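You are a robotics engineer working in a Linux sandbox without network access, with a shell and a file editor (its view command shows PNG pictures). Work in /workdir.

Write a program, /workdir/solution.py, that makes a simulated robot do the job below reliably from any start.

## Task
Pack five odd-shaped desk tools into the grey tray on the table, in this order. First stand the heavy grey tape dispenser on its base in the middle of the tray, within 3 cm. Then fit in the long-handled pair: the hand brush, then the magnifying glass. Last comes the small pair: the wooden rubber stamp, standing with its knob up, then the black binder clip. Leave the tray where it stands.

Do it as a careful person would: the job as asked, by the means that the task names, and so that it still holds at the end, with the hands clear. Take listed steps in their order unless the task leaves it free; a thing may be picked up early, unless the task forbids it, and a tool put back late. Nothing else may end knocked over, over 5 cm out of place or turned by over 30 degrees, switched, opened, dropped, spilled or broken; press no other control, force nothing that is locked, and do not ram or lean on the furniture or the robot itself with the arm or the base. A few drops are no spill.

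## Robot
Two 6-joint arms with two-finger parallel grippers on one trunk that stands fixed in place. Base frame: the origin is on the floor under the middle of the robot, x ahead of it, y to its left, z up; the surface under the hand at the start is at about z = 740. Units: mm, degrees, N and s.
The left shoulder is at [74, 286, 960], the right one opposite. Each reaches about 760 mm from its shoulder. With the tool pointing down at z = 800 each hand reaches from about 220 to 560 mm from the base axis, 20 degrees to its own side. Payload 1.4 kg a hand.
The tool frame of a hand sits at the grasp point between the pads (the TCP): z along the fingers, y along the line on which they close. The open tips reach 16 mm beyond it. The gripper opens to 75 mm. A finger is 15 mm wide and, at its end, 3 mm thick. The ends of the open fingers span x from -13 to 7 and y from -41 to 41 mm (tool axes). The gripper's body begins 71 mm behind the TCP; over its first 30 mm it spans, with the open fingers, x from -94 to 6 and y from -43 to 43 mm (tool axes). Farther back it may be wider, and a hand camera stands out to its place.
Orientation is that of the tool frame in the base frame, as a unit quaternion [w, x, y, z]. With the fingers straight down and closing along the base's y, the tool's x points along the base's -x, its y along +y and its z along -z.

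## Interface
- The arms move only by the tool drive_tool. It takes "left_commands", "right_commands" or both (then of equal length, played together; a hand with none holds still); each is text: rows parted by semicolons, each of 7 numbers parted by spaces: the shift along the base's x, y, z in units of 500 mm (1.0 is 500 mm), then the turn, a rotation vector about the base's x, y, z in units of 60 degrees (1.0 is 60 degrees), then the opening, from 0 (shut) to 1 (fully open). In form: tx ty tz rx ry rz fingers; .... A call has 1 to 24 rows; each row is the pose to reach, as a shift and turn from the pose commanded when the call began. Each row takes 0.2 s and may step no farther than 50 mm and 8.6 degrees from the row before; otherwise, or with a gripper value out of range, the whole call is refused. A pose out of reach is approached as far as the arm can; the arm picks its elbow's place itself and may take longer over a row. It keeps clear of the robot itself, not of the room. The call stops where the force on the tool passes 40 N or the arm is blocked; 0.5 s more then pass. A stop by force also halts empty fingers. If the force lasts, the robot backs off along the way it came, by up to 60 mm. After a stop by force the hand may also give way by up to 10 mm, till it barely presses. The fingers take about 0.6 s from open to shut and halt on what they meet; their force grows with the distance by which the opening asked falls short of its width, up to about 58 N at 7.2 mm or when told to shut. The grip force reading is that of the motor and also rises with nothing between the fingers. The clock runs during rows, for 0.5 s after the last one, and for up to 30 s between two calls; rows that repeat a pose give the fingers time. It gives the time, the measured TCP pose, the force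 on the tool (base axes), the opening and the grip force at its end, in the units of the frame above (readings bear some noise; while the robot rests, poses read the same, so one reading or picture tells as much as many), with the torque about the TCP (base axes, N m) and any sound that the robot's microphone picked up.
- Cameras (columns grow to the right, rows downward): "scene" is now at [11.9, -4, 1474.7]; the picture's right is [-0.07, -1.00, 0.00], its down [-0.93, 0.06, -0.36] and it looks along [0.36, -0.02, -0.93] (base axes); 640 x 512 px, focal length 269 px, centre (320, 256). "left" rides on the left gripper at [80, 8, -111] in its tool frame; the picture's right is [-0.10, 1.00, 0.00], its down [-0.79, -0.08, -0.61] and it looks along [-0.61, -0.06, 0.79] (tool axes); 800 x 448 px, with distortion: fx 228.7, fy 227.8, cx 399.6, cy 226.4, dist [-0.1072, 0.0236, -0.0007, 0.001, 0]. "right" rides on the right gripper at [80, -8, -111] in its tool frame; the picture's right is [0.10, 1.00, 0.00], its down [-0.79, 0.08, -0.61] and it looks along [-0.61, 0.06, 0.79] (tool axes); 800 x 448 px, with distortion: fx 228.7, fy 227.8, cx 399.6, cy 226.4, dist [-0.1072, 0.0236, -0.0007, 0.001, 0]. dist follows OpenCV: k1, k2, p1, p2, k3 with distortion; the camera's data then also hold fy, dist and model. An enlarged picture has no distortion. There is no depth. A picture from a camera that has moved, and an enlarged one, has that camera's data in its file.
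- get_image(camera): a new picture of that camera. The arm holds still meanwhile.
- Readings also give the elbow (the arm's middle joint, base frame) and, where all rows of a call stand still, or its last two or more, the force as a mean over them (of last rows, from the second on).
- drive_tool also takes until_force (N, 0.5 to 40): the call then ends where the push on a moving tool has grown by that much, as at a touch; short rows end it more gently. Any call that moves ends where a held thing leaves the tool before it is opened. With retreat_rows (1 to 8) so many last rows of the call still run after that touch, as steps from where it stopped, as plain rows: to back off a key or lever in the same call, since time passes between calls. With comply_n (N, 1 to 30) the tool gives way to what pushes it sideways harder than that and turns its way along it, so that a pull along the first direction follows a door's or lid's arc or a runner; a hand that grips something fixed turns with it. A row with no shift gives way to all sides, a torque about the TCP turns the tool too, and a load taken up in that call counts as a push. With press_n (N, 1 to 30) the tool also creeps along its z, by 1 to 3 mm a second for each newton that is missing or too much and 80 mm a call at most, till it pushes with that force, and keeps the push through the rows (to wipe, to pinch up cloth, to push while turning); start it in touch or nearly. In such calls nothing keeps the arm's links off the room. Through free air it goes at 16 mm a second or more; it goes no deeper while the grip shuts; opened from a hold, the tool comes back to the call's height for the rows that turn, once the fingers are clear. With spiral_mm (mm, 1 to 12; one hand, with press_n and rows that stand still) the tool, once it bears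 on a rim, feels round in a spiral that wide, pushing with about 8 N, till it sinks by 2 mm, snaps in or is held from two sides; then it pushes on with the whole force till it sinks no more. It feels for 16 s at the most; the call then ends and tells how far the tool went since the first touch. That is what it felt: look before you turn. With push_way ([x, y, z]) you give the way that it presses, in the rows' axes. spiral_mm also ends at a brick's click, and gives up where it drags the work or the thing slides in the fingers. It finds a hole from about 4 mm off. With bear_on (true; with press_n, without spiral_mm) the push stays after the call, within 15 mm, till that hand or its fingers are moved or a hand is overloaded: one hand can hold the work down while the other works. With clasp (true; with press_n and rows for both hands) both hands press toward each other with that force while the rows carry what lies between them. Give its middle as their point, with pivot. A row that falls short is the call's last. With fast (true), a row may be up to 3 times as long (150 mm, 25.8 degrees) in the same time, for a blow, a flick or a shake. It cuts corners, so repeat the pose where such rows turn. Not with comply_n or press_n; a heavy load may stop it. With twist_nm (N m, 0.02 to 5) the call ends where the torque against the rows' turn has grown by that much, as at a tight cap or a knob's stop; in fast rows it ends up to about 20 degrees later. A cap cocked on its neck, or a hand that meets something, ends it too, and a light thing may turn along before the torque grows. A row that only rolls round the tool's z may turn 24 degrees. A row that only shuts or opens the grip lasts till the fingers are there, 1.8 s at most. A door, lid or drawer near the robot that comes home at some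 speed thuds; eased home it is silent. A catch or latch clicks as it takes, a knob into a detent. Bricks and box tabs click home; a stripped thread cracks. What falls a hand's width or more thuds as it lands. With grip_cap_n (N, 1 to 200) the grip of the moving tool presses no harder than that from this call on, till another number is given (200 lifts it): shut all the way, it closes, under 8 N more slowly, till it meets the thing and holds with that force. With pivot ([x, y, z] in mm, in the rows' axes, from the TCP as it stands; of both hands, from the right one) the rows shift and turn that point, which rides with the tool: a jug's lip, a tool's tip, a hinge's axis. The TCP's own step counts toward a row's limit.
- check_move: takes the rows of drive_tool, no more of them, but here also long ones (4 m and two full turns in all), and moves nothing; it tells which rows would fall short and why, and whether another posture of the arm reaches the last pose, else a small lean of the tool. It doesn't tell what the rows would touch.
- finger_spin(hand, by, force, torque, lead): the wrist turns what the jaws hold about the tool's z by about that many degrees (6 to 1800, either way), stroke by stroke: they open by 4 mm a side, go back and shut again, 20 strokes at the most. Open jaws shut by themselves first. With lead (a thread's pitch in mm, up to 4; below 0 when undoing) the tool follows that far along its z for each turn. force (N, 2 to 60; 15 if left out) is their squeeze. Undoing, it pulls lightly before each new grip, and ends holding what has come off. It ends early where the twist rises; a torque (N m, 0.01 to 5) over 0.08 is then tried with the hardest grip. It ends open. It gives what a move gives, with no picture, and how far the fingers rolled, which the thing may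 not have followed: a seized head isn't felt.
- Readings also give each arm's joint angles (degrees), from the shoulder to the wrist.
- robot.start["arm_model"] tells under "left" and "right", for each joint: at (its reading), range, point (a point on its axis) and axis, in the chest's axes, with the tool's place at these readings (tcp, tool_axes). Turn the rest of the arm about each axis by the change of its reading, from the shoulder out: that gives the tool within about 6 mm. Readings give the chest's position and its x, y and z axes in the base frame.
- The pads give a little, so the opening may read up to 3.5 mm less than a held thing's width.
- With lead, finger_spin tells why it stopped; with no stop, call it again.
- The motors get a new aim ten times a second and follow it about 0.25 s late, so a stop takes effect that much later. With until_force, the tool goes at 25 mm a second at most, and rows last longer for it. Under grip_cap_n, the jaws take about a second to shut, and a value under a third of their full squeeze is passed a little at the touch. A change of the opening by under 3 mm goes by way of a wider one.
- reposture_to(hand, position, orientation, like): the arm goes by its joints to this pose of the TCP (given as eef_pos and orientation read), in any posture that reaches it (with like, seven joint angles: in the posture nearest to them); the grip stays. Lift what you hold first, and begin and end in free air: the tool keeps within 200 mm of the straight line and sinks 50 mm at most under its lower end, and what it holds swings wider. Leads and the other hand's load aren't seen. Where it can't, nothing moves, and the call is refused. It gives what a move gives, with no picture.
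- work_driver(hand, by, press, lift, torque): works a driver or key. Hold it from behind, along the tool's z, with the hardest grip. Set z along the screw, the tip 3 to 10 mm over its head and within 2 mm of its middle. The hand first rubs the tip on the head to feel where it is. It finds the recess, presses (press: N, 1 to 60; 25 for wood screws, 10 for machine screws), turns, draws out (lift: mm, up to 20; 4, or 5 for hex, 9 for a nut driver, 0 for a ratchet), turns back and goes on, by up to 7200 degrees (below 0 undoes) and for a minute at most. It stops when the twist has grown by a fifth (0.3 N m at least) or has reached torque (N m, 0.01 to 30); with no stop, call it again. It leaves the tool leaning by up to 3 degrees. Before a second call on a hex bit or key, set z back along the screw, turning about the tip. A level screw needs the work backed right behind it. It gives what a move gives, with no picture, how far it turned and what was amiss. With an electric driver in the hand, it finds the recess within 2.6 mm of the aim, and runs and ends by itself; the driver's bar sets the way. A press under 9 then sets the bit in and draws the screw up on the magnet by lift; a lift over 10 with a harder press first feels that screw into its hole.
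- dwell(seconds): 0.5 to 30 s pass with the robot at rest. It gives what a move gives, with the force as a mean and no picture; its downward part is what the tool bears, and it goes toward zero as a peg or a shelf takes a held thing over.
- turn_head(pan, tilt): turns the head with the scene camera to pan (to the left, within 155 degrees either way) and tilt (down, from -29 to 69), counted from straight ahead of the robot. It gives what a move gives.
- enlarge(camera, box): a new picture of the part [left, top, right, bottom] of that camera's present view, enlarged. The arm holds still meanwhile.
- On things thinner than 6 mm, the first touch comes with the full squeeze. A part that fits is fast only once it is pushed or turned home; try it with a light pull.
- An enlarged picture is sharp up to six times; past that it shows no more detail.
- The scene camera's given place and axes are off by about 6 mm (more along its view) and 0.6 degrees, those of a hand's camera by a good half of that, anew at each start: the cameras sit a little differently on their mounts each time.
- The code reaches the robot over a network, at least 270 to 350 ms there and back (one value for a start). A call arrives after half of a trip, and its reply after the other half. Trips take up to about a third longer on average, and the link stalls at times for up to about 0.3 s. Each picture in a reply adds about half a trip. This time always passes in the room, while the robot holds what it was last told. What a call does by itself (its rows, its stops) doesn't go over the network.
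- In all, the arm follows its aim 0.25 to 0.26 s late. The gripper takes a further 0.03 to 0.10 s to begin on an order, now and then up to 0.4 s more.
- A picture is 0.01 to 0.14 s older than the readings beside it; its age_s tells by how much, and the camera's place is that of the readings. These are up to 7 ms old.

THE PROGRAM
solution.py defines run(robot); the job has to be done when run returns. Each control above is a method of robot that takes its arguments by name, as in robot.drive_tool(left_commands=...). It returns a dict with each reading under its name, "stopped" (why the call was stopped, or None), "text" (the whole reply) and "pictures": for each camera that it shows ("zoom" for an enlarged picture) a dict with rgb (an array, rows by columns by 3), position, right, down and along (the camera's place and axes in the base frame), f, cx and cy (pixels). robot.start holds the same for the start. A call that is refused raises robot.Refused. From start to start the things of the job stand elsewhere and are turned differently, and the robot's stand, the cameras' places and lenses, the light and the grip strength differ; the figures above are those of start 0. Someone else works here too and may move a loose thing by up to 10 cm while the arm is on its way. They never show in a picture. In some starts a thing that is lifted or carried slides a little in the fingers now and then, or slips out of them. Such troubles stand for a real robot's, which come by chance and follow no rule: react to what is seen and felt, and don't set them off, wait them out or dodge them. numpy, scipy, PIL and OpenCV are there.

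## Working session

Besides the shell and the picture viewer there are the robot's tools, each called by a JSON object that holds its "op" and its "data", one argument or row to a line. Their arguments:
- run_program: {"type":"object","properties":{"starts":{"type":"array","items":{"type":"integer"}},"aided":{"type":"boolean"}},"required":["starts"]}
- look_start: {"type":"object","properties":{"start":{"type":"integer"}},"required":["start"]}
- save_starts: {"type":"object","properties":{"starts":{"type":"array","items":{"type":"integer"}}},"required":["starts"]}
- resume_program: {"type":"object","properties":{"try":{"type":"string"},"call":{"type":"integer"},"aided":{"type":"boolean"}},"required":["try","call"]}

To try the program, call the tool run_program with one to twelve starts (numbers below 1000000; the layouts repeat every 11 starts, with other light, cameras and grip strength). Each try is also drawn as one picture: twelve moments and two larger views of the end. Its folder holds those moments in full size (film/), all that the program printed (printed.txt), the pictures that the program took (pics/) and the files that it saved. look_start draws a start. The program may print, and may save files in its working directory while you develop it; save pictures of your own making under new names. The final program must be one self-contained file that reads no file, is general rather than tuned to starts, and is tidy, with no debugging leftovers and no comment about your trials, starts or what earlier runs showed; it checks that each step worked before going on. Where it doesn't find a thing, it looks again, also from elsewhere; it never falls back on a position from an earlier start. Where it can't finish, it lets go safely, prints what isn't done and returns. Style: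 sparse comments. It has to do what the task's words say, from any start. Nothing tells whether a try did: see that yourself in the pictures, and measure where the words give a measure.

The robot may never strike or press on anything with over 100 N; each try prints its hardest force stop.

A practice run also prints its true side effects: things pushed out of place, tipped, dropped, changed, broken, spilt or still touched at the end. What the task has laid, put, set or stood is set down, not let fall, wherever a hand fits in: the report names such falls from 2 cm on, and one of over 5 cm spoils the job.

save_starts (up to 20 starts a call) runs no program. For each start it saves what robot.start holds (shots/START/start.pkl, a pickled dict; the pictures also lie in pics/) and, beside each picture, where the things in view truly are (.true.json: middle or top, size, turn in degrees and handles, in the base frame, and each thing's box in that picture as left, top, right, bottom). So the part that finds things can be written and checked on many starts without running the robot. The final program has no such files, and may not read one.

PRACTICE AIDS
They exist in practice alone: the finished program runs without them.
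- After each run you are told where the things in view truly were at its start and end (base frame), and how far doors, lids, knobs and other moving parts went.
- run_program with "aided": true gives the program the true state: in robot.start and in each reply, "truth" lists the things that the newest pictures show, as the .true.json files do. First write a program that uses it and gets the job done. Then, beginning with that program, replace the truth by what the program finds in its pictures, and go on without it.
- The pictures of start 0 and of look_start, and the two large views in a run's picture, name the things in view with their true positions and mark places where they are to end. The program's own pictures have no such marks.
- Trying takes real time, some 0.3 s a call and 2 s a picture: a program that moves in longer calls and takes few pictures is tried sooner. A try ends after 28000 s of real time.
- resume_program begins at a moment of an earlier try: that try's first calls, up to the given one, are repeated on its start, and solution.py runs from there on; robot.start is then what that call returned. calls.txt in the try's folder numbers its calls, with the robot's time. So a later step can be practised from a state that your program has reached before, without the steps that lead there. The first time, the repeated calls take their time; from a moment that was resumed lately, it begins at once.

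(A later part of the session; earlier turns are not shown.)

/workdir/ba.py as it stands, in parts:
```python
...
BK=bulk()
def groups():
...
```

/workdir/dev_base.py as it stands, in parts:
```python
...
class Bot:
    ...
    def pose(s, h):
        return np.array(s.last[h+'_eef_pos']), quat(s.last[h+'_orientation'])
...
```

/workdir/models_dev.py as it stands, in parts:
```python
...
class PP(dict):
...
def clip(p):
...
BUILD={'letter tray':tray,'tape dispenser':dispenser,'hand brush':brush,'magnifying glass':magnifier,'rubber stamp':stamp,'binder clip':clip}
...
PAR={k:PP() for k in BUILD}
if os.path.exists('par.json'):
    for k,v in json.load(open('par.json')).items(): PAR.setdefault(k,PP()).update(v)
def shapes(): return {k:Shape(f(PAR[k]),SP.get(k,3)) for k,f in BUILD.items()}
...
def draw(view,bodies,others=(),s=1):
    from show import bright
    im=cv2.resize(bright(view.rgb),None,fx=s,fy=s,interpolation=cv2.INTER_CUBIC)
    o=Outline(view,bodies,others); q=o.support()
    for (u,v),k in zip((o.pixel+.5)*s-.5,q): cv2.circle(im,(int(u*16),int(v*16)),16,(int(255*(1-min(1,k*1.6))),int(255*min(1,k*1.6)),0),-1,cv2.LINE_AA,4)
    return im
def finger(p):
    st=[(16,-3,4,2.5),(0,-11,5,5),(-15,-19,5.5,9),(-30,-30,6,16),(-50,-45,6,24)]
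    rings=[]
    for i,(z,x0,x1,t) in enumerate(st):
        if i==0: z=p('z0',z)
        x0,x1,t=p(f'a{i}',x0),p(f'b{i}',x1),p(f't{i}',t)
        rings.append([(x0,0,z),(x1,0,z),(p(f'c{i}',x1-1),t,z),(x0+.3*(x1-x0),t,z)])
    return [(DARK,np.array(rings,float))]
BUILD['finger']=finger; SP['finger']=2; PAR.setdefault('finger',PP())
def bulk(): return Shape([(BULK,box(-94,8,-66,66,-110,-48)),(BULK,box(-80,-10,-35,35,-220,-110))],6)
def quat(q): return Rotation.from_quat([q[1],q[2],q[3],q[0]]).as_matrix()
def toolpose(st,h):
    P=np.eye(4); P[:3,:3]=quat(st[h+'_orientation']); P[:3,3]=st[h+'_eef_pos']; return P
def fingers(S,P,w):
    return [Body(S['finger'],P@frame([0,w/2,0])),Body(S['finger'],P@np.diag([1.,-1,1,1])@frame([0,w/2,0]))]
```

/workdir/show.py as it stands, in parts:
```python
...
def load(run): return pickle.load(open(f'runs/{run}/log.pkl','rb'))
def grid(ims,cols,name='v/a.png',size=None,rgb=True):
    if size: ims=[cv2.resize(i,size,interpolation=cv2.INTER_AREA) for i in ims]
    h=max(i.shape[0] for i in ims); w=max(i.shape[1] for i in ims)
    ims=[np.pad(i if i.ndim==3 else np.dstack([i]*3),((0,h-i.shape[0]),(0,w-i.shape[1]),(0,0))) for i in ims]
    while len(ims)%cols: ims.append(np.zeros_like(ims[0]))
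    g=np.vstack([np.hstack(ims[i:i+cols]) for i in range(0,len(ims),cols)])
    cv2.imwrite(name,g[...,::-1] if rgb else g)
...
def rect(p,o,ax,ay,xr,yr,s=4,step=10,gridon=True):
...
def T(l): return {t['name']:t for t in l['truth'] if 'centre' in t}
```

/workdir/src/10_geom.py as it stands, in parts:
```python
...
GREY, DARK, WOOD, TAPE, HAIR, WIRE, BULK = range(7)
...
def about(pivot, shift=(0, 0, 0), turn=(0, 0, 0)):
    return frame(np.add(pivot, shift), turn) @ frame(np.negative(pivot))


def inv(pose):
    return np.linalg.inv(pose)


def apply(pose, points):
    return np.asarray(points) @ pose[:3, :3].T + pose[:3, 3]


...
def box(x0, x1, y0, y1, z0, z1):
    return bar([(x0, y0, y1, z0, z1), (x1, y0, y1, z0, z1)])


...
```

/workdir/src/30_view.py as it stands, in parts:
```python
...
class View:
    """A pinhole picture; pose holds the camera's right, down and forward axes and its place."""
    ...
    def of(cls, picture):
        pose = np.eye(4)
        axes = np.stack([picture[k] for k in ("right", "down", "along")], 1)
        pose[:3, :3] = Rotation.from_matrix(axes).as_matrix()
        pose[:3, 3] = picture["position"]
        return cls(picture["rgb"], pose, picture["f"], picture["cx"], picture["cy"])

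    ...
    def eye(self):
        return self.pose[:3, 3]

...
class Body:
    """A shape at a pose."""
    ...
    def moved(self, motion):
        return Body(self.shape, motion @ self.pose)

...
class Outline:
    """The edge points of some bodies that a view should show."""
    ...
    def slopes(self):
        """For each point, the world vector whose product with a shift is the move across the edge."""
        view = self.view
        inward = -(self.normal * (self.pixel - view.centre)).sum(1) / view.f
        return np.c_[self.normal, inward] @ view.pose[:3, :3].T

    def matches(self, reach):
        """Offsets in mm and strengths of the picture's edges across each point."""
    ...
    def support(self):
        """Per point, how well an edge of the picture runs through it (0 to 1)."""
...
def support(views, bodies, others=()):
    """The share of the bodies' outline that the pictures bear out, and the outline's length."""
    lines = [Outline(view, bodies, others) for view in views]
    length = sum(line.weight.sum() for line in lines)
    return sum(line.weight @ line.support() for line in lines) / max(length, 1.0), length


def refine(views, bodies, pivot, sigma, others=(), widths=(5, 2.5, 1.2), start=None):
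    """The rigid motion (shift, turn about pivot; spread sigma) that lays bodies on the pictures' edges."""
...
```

{"op": "run_program", "data": {
  "starts": [3]
}}

```text
start 3: the program ran to its end; ended at 24 s after 16 calls; force stops 0; side effects: none; picture: runs/005_start3/film.png
truly, at the start (base frame, mm): tape dispenser middle [442.0, -325.0, 776.0], turned -90.0 degrees; letter tray top [410.0, 17.0, 744.0], turned -90.0 degrees; hand brush middle [388.0, 195.0, 779.0], turned 0.0 degrees; magnifying glass middle [406.0, 420.0, 749.0], turned 19.0 degrees; rubber stamp middle [324.0, -313.0, 779.0], turned -130.0 degrees; binder clip middle [417.0, -166.0, 748.0], turned -127.0 degrees; letter tray middle [410.0, 17.0, 772.0], turned -90.0 degrees; right box latch middle [684.0, -483.0, 876.0], turned to 120.0 degrees (shut 0.0, open 120.0)
truly, at the end (base frame, mm): tape dispenser middle [442.0, -325.0, 776.0], turned -90.0 degrees; letter tray top [410.0, 17.0, 744.0], turned -90.0 degrees; hand brush middle [388.0, 195.0, 779.0], turned 0.0 degrees; magnifying glass middle [406.0, 420.0, 749.0], turned 19.0 degrees; rubber stamp middle [324.0, -313.0, 779.0], turned -130.0 degrees; binder clip middle [417.0, -166.0, 748.0], turned -127.0 degrees; letter tray middle [410.0, 17.0, 772.0], turned -90.0 degrees; left box latch middle [684.0, -113.0, 876.0], turned to 120.0 degrees (shut 0.0, open 120.0); pink notebook cover middle [654.0, 137.0, 785.0], turned to -0.0 degrees (shut 0.0, open 185.0); pink notebook middle [654.0, 139.0, 771.0], turned 4.0 degrees; lilac notebook cover middle [700.0, -51.0, 778.0], turned to -0.0 degrees (shut 0.0, open 185.0); lilac notebook middle [702.0, -50.0, 764.0], turned -111.0 degrees
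truly, parts that move: right box latch turns from 0 (shut) to 120 (open) degrees: 120 at the start, 120 to 120 on the way, 120 at the end; pink notebook cover turns from 0 (shut) to 185 (open) degrees: -0 at the start, -0 to -0 on the way, -0 at the end; flowered notebook cover turns from 0 (shut) to 185 (open) degrees: -0 at the start, -0 to -0 on the way, -0 at the end; left box latch turns from 0 (shut) to 120 (open) degrees: 120 at the start, 120 to 120 on the way, 120 at the end; lilac notebook cover turns from 0 (shut) to 185 (open) degrees: -0 at the start, -0 to -0 on the way, -0 at the end
side [10.3, 22.4, 0.0, 117.7, -68.5, 34.5, 61.1] 75.0
side [10.4, 22.4, 0.0, 117.8, -68.6, 34.4, 61.1] 22.5
front [16.0, 12.4, 0.0, 130.4, -68.9, 39.0, -31.9] 74.5
front [16.0, 12.3, 0.0, 130.4, -68.8, 39.0, -31.9] 22.1
side2 it found no way there; nothing moved
```

```bash
cd /workdir; python3 -c "
from models_dev import *
from show import *
L=load('005_start3')[1:]
ims=[]
for l in L[:1]+L[2:]:
    P=toolpose(l['state'],'left'); R=P[:3,:3]
    if l['tag']=='side': ims.append(rect(l['pic'],apply(P,[0,37*np.sign((l['pic']['position']-P[:3,3])@R[:,1]),0]),R[:,2],-R[:,0],(-160,40),(-100,110),3))
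    else: ims.append(rect(l['pic'],P[:3,3],R[:,2],R[:,1]*np.sign(np.cross(R[:,2],R[:,1])@(l['pic']['position']-P[:3,3])),(-160,40),(-100,110),3))
grid(ims,3)"
```

```text
(no output)
```

View /workdir/v/a.png

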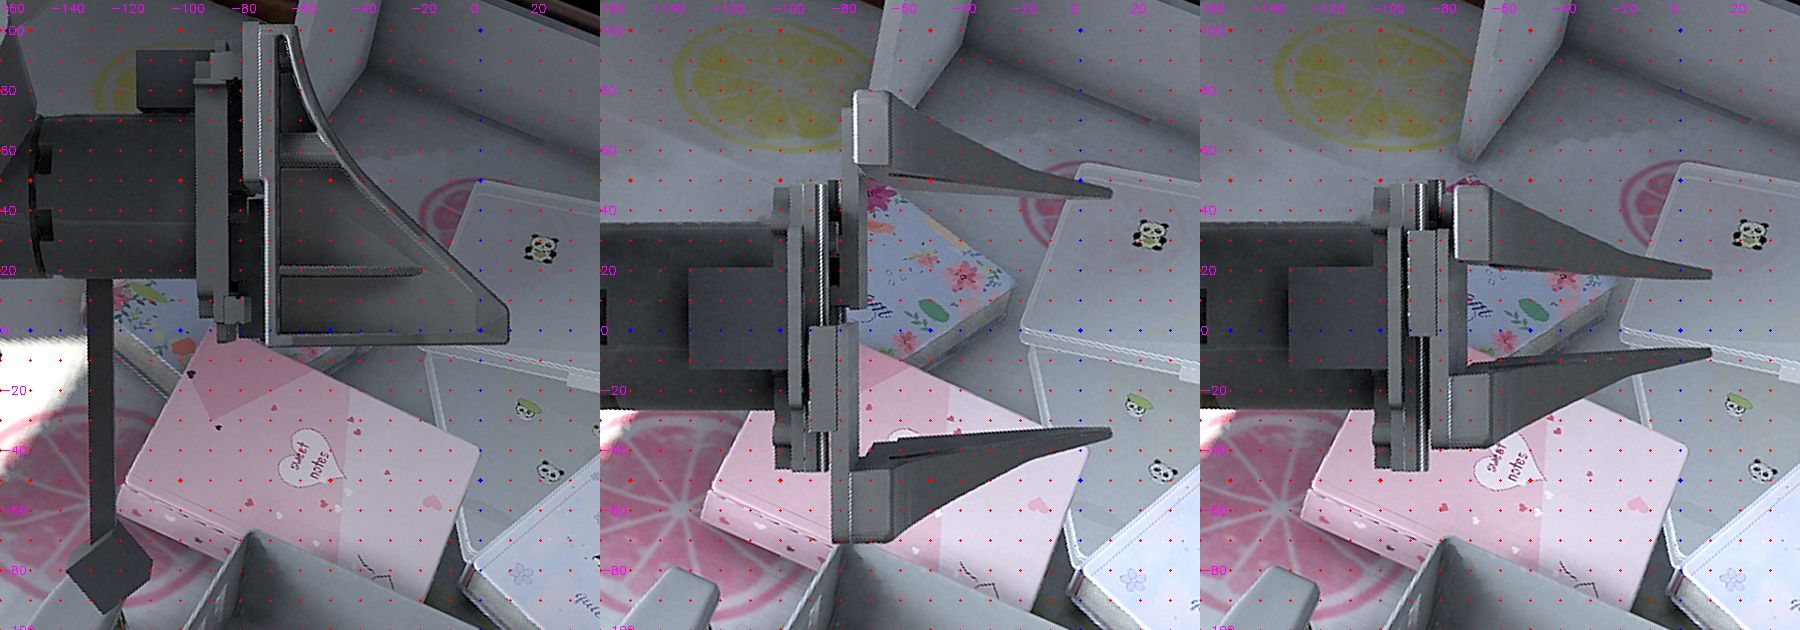

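```bash
cd /workdir
python3 - <<'E'
import json
s=open('models_dev.py').read()
a=s.index('def finger(p)'); b=s.index("BUILD['finger']")
s=s[:a]+'''def finger(p):
    st=[(16,-7,4,0,2.5),(6,-17,5,0.3,5.5),(-14,-34,5,2,12),(-34,-54,5,5,20),(-49,-75,5,7,27),(-57,-95,5,9,31)]
    rings=[]
    for i,(z,x0,x1,y0,y1) in enumerate(st):
        yb=y0
        if i==0: z=p('z0',z)
        if i<5: x0,y1,y0,yb=p(f'a{i}',x0),p(f'o{i}',y1),p(f'i{i}',y0),p(f'j{i}',y0*.5)
        x1=p('x1',5) if i else p('x0',4)
        rings.append([(x0,yb,z),(x1,y0,z),(x1,y1,z),(x0,y1,z)])
    return [(DARK,np.array(rings,float)),(BULK,box(-95,7,0,33,-72,-56))]
'''+s[b:]
s=s.replace("box(-94,8,-66,66,-110,-48)),(BULK,box(-80,-10,-35,35,-220,-110))","box(-94,8,-46,46,-101,-64)),(BULK,box(-76,-12,-32,32,-220,-101))")
open('models_dev.py','w').write(s)
P=json.load(open('par.json')); P['finger']={}; json.dump(P,open('par.json','w'))
E
cat > baf.py <<'E'
from ba import *
G=[g for g in groups() if g['tool'] is not None]
sets={}
for g in G: sets.setdefault((g['id'][0],g['hand']),[]).append(g)
sig=np.array([2.5,2.5,2.5,.25,.25,.25]); ST={k:np.zeros(6) for k in sets}
def views(gs):
    V=[]
    for g in gs[:4]:
        for p in g['pics']:
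            v=View.of(p); v.pose=inv(g['tool'])@v.pose; V.append(v)
    return V
k='finger'
for width in (3,2,1.5,1,1,.8,.8):
    S=shapes(); keys=list(PAR[k]); n=len(keys); dV=[]
    for a in keys:
        q=PP(PAR[k]); q[a]+=.01; d=(np.vstack([r.reshape(-1,3) for _,r in BUILD[k](q)])-S[k].corners)/.01
        ia,ib,fr=S[k].source; dV.append(d[ia]*(1-fr[:,None])+d[ib]*fr[:,None])
    dV=np.array(dV); H=np.eye(n)*2; bb=np.zeros(n); back=[]; sup=[]
    for key,gs in sets.items():
        V=views(gs); piv=V[0].eye; B0=fingers(S,np.eye(4),75.0); O=[Body(BK,np.eye(4))]
        st,_=refine(V,B0,piv,sig,O,(width,),ST[key]); ST[key]=st
        B=[b.moved(about(piv,st[:3],st[3:])) for b in B0]
        A=np.zeros((6+n,6+n)); r=np.zeros(6+n)
        for v in V:
            o=Outline(v,B,O)
            if len(o.point)<6: continue
            sl=o.slopes(); J=np.zeros((len(sl),6+n)); J[:,:3]=sl; J[:,3:6]=np.radians(np.cross(o.point-piv-st[:3],sl))
            for b in (0,1):
                m=o.body==b; J[m,6:]=np.einsum('pnk,nk->np',dV[:,o.index[m]],sl[m]@B[b].pose[:3,:3])
            off,s=o.matches(2.5*width+1); sh=s**2*np.exp(-.5*(off/width)**2); sh*=(o.weight/(sh.sum(1)+.08))[:,None]/12
            A+=(J.T*sh.sum(1))@J; r+=J.T@(sh*off).sum(1); sup.append(o.weight@o.support()/o.weight.sum())
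        A[:6,:6]+=np.diag(1/sig**2); r[:6]-=st/sig**2
        C=np.linalg.inv(A[:6,:6]); H+=A[6:,6:]-A[6:,:6]@C@A[:6,6:]; bb+=r[6:]-A[6:,:6]@C@r[:6]
    x=np.linalg.solve(H,bb)
    for a,d in zip(keys,x): PAR[k][a]+=float(np.clip(d,-2,2))
    s=np.array(list(ST.values())); print(width,np.mean(sup).round(3),s.mean(0).round(2),s.std(0).round(2))
print({a:round(v,1) for a,v in PAR[k].items()}); json.dump(PAR,open('par.json','w'))
pickle.dump(ST,open('mount.pkl','wb'))
ims=[draw(v,B+O)[:,100:700] for v in V[:2]]
G=groups(); ST=pickle.load(open('st.pkl','rb')); g=[g for g in G if g['id']==(26,'scene')][0]; st=ST[g['id']]; M=about(g['pivot'],st[:3],st[3:])
L=load('004_start26'); 
for z in (740,900): ims.append(rect(L[2]['pic'],apply(M,[684,-298,z]),[0,-1,0],[1,0,0],(-210,210),(-160,150),1.45,20))
grid(ims,2)
E
export OMP_NUM_THREADS=1 OPENBLAS_NUM_THREADS=1; time python3 baf.py
```

```text
3 0.422 [-0.12 -0.21 -3.59  0.    0.09  0.01] [3.89 1.92 2.59 0.12 0.05 0.08]
2 0.489 [-1.19 -0.29  0.94 -0.02  0.07  0.02] [4.24 2.18 2.68 0.16 0.07 0.11]
1.5 0.495 [-1.42 -0.28  1.58 -0.05  0.04  0.03] [4.27 2.23 2.73 0.17 0.07 0.12]
1 0.497 [-1.46 -0.14  2.04 -0.02  0.02  0.03] [4.17 2.29 2.65 0.13 0.07 0.1 ]
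1 0.499 [-1.21 -0.13  1.73 -0.03  0.01  0.03] [4.16 2.31 2.7  0.13 0.07 0.09]
0.8 0.496 [-1.12 -0.11  1.43 -0.02 -0.    0.03] [4.15 2.29 2.7  0.11 0.06 0.07]
0.8 0.497 [-0.89 -0.11  1.07 -0.03 -0.    0.03] [4.13 2.27 2.67 0.11 0.07 0.07]
{'z0': 21.6, 'a0': -8.2, 'o0': 4.1, 'i0': 2.5, 'j0': 2.2, 'x0': 3.7, 'a1': -20.9, 'o1': 7.8, 'i1': 3.2, 'j1': 2.1, 'x1': 2.2, 'a2': -39.2, 'o2': 13.2, 'i2': 4.0, 'j2': 3.4, 'a3': -55.1, 'o3': 22.3, 'i3': 5.1, 'j3': 4.0, 'a4': -75.0, 'o4': 28.0, 'i4': 6.1, 'j4': 3.5}
real	0m44.880s
user	0m43.558s
sys	0m1.165s
```

View /workdir/v/a.png

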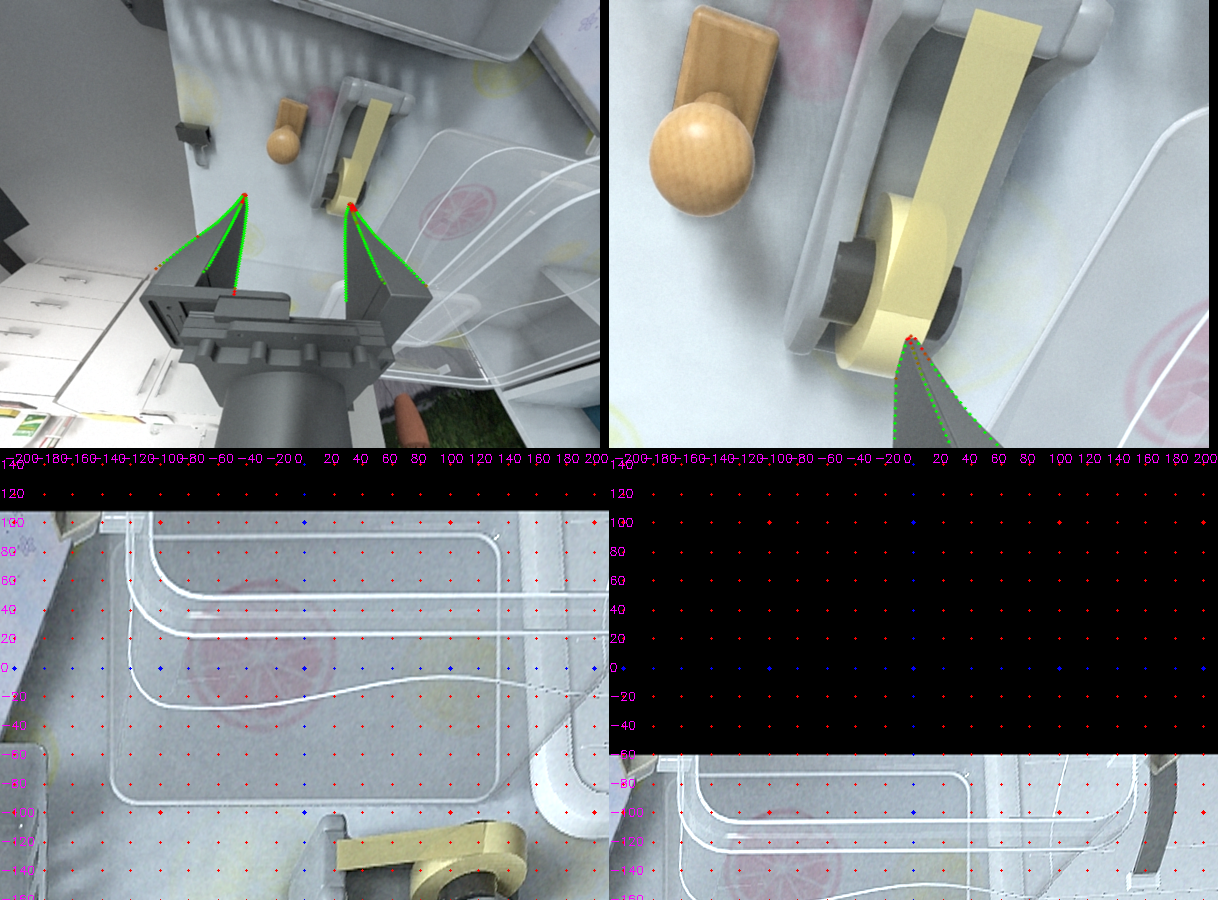

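```bash
cd /workdir && ls && cat src/10_geom.py
```

```text
ba.py
baf.py
dev_base.py
kin.py
models_dev.py
mount.pkl
par.json
pics
runs
shots
show.py
solution.py
src
st.pkl
start0
t1.py
t2.py
t3.py
t4.py
truth.py
v
import cv2
import numpy as np
from scipy.spatial import ConvexHull, cKDTree
from scipy.spatial.transform import Rotation

TABLE = 740.0
UP = np.array([0.0, 0.0, 1.0])
GREY, DARK, WOOD, TAPE, HAIR, WIRE, BULK = range(7)


# ---------------------------------------------------------------- geometry

def unit(v):
    return v / np.maximum(np.linalg.norm(v, axis=-1, keepdims=True), 1e-9)


def frame(shift=(0, 0, 0), turn=(0, 0, 0)):
    """4x4 pose from a shift in mm and a rotation vector in degrees."""
    pose = np.eye(4)
    pose[:3, :3] = Rotation.from_rotvec(np.array(turn, float), degrees=True).as_matrix()
    pose[:3, 3] = shift
    return pose


def about(pivot, shift=(0, 0, 0), turn=(0, 0, 0)):
    return frame(np.add(pivot, shift), turn) @ frame(np.negative(pivot))


def inv(pose):
    return np.linalg.inv(pose)


def apply(pose, points):
    return np.asarray(points) @ pose[:3, :3].T + pose[:3, 3]


def turn_of(pose):
    return Rotation.from_matrix(pose[:3, :3]).as_rotvec(degrees=True)


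def heading(v):
    return np.degrees(np.arctan2(v[1], v[0]))


def wrap(angle):
    return (angle + 180) % 360 - 180


# ---------------------------------------------------------------- shapes

def bar(rows, bevel=0.0):
    """Rings of a bar along x from rows (x, y0, y1, z0, z1)."""
    rings = []
    for x, y0, y1, z0, z1 in rows:
        b = min(bevel, 0.4 * abs(y1 - y0), 0.4 * abs(z1 - z0))
        ring = [(y0, z0), (y1, z0), (y1, z1), (y0, z1)]
        if bevel:
            ring = [(y0 + b, z0), (y1 - b, z0), (y1, z0 + b), (y1, z1 - b),
                    (y1 - b, z1), (y0 + b, z1), (y0, z1 - b), (y0, z0 + b)]
        rings.append([(x, y, z) for y, z in ring])
    return np.array(rings, float)


def box(x0, x1, y0, y1, z0, z1):
    return bar([(x0, y0, y1, z0, z1), (x1, y0, y1, z0, z1)])


def turned(profile, axis, centre, squash=1.0, sides=20):
    """Rings of a body of revolution from rows (place on the axis, radius)."""
    a = np.arange(sides) * 2 * np.pi / sides
    rings = np.array([np.c_[np.full(sides, s), r * np.cos(a), squash * r * np.sin(a)] for s, r in profile])
    return np.roll(rings, axis, axis=2) + centre


def mirrored(rings, axis=1):
    return rings * np.where(np.arange(3) == axis, -1, 1)


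def skin(rings):
    """Outward-facing triangles over a stack of rings; capped unless it closes on itself."""
    k, m = rings.shape[:2]
    index = np.arange(k * m).reshape(k, m)
    closed = np.allclose(rings[0], rings[-1])
    if closed:
        index[-1] = index[0]
    a, d = index[:-1], index[1:]
    b, c = np.roll(a, -1, 1), np.roll(d, -1, 1)
    faces = [np.stack(f, -1).reshape(-1, 3) for f in ((a, b, c), (a, c, d))]
    if not closed:
        fan = np.array([(0, i, i + 1) for i in range(1, m - 1)])
        faces += [index[0][fan[:, ::-1]], index[-1][fan]]
    faces = np.vstack(faces)
    volume = np.linalg.det(rings.reshape(-1, 3)[faces]).sum()
    return faces if volume > 0 else faces[:, ::-1]


class Shape:
    """A rigid model: triangles, points along its edges and points on its surface."""

    def __init__(self, parts, spacing=3.0):
        starts = np.cumsum([0] + [r.size // 3 for _, r in parts])
        faces = [skin(r) + s for (_, r), s in zip(parts, starts)]
        part = np.concatenate([np.full(len(f), i) for i, f in enumerate(faces)])
        stuff = np.array([m for m, _ in parts])[part]
        self.corners = np.vstack([r.reshape(-1, 3) for _, r in parts])
        self.faces = np.vstack(faces)
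        self.triangles = tri = self.corners[self.faces]
        cross = np.cross(tri[:, 1] - tri[:, 0], tri[:, 2] - tri[:, 0])
        normal = unit(cross)
        hulls = [ConvexHull(r.reshape(-1, 3)).equations for _, r in parts]
        solid = [not np.allclose(r[0], r[-1]) for _, r in parts]

        owner = {(f[i], f[i - 2]): n for n, f in enumerate(self.faces.tolist()) for i in range(3)}
        rows = []
        for (a, b), one in owner.items():
            two = owner[b, a]
            if a < b and normal[one] @ normal[two] < 0.9995 and stuff[one] != BULK:
                n = max(1, round(np.linalg.norm(self.corners[b] - self.corners[a]) / spacing))
                rows += [(a, b, one, two, n, i) for i in range(n)]
        a, b, one, two, n, i = np.array(rows, int).reshape(-1, 6).T
        step = (self.corners[b] - self.corners[a]) / n[:, None]
        point = self.corners[a] + step * (i + 0.5)[:, None]
        keep = np.ones(len(a), bool)
        for k, hull in enumerate(hulls):
            for p, q in ((one, two), (two, one)):
                inside = ((point + 0.5 * normal[p] - 0.3 * normal[q]) @ hull[:, :3].T + hull[:, 3] < 0).all(1)
                keep &= ~(inside & solid[k] & (part[one] != k) & (stuff[one] == parts[k][0]))
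        self.edge, self.step, self.edge_stuff = point[keep], step[keep], stuff[one][keep]
        self.sides = np.stack([normal[one], normal[two]])[:, keep]
        self.sharp = (self.sides[0] * self.sides[1]).sum(1) < 0.6
        self.source = (a[keep], b[keep], ((i + 0.5) / n)[keep])  # DEV

        rng = np.random.default_rng(0)
        area = np.linalg.norm(cross, axis=1) / 2
        pick = rng.choice(len(tri), int(area.sum() / spacing ** 2), p=area / area.sum())
        self.surface = (rng.dirichlet(np.ones(3), len(pick))[:, :, None] * tri[pick]).sum(1)
        self.normal, self.stuff = normal[pick], stuff[pick]
        self.low, self.high = self.corners.min(0), self.corners.max(0)
        self.middle = (self.low + self.high) / 2
        self.radius = np.linalg.norm(self.high - self.low) / 2

    def hides(self, eye, points, margin=2.0):
        """Which points lie behind this shape, seen from eye (all in the shape's frame)."""
        a, b, c = (self.triangles - eye).transpose(1, 0, 2)
        volume = (a * np.cross(b, c)).sum(1)
        front = volume < 0
        a, b, c = a[front], b[front], c[front]
        rays = (points - eye).astype(np.float32)
        u, v, w = (rays @ np.cross(p, q).T.astype(np.float32) for p, q in ((a, b), (b, c), (c, a)))
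        short = (1 - margin / np.linalg.norm(rays, axis=1))[:, None]
        return ((u <= 0) & (v <= 0) & (w <= 0) & ((u + v + w) * short < volume[front])).any(1)

    def outline(self, eye):
        """Indices of the edge points seen from eye, and whether each is on a silhouette."""
        facing = ((eye - self.edge) * self.sides).sum(2) > 0
        rim = facing[0] != facing[1]
        seen = np.flatnonzero(rim | (facing[0] & self.sharp))
        seen = seen[~self.hides(eye, self.edge[seen])]
        return seen, rim[seen]
```

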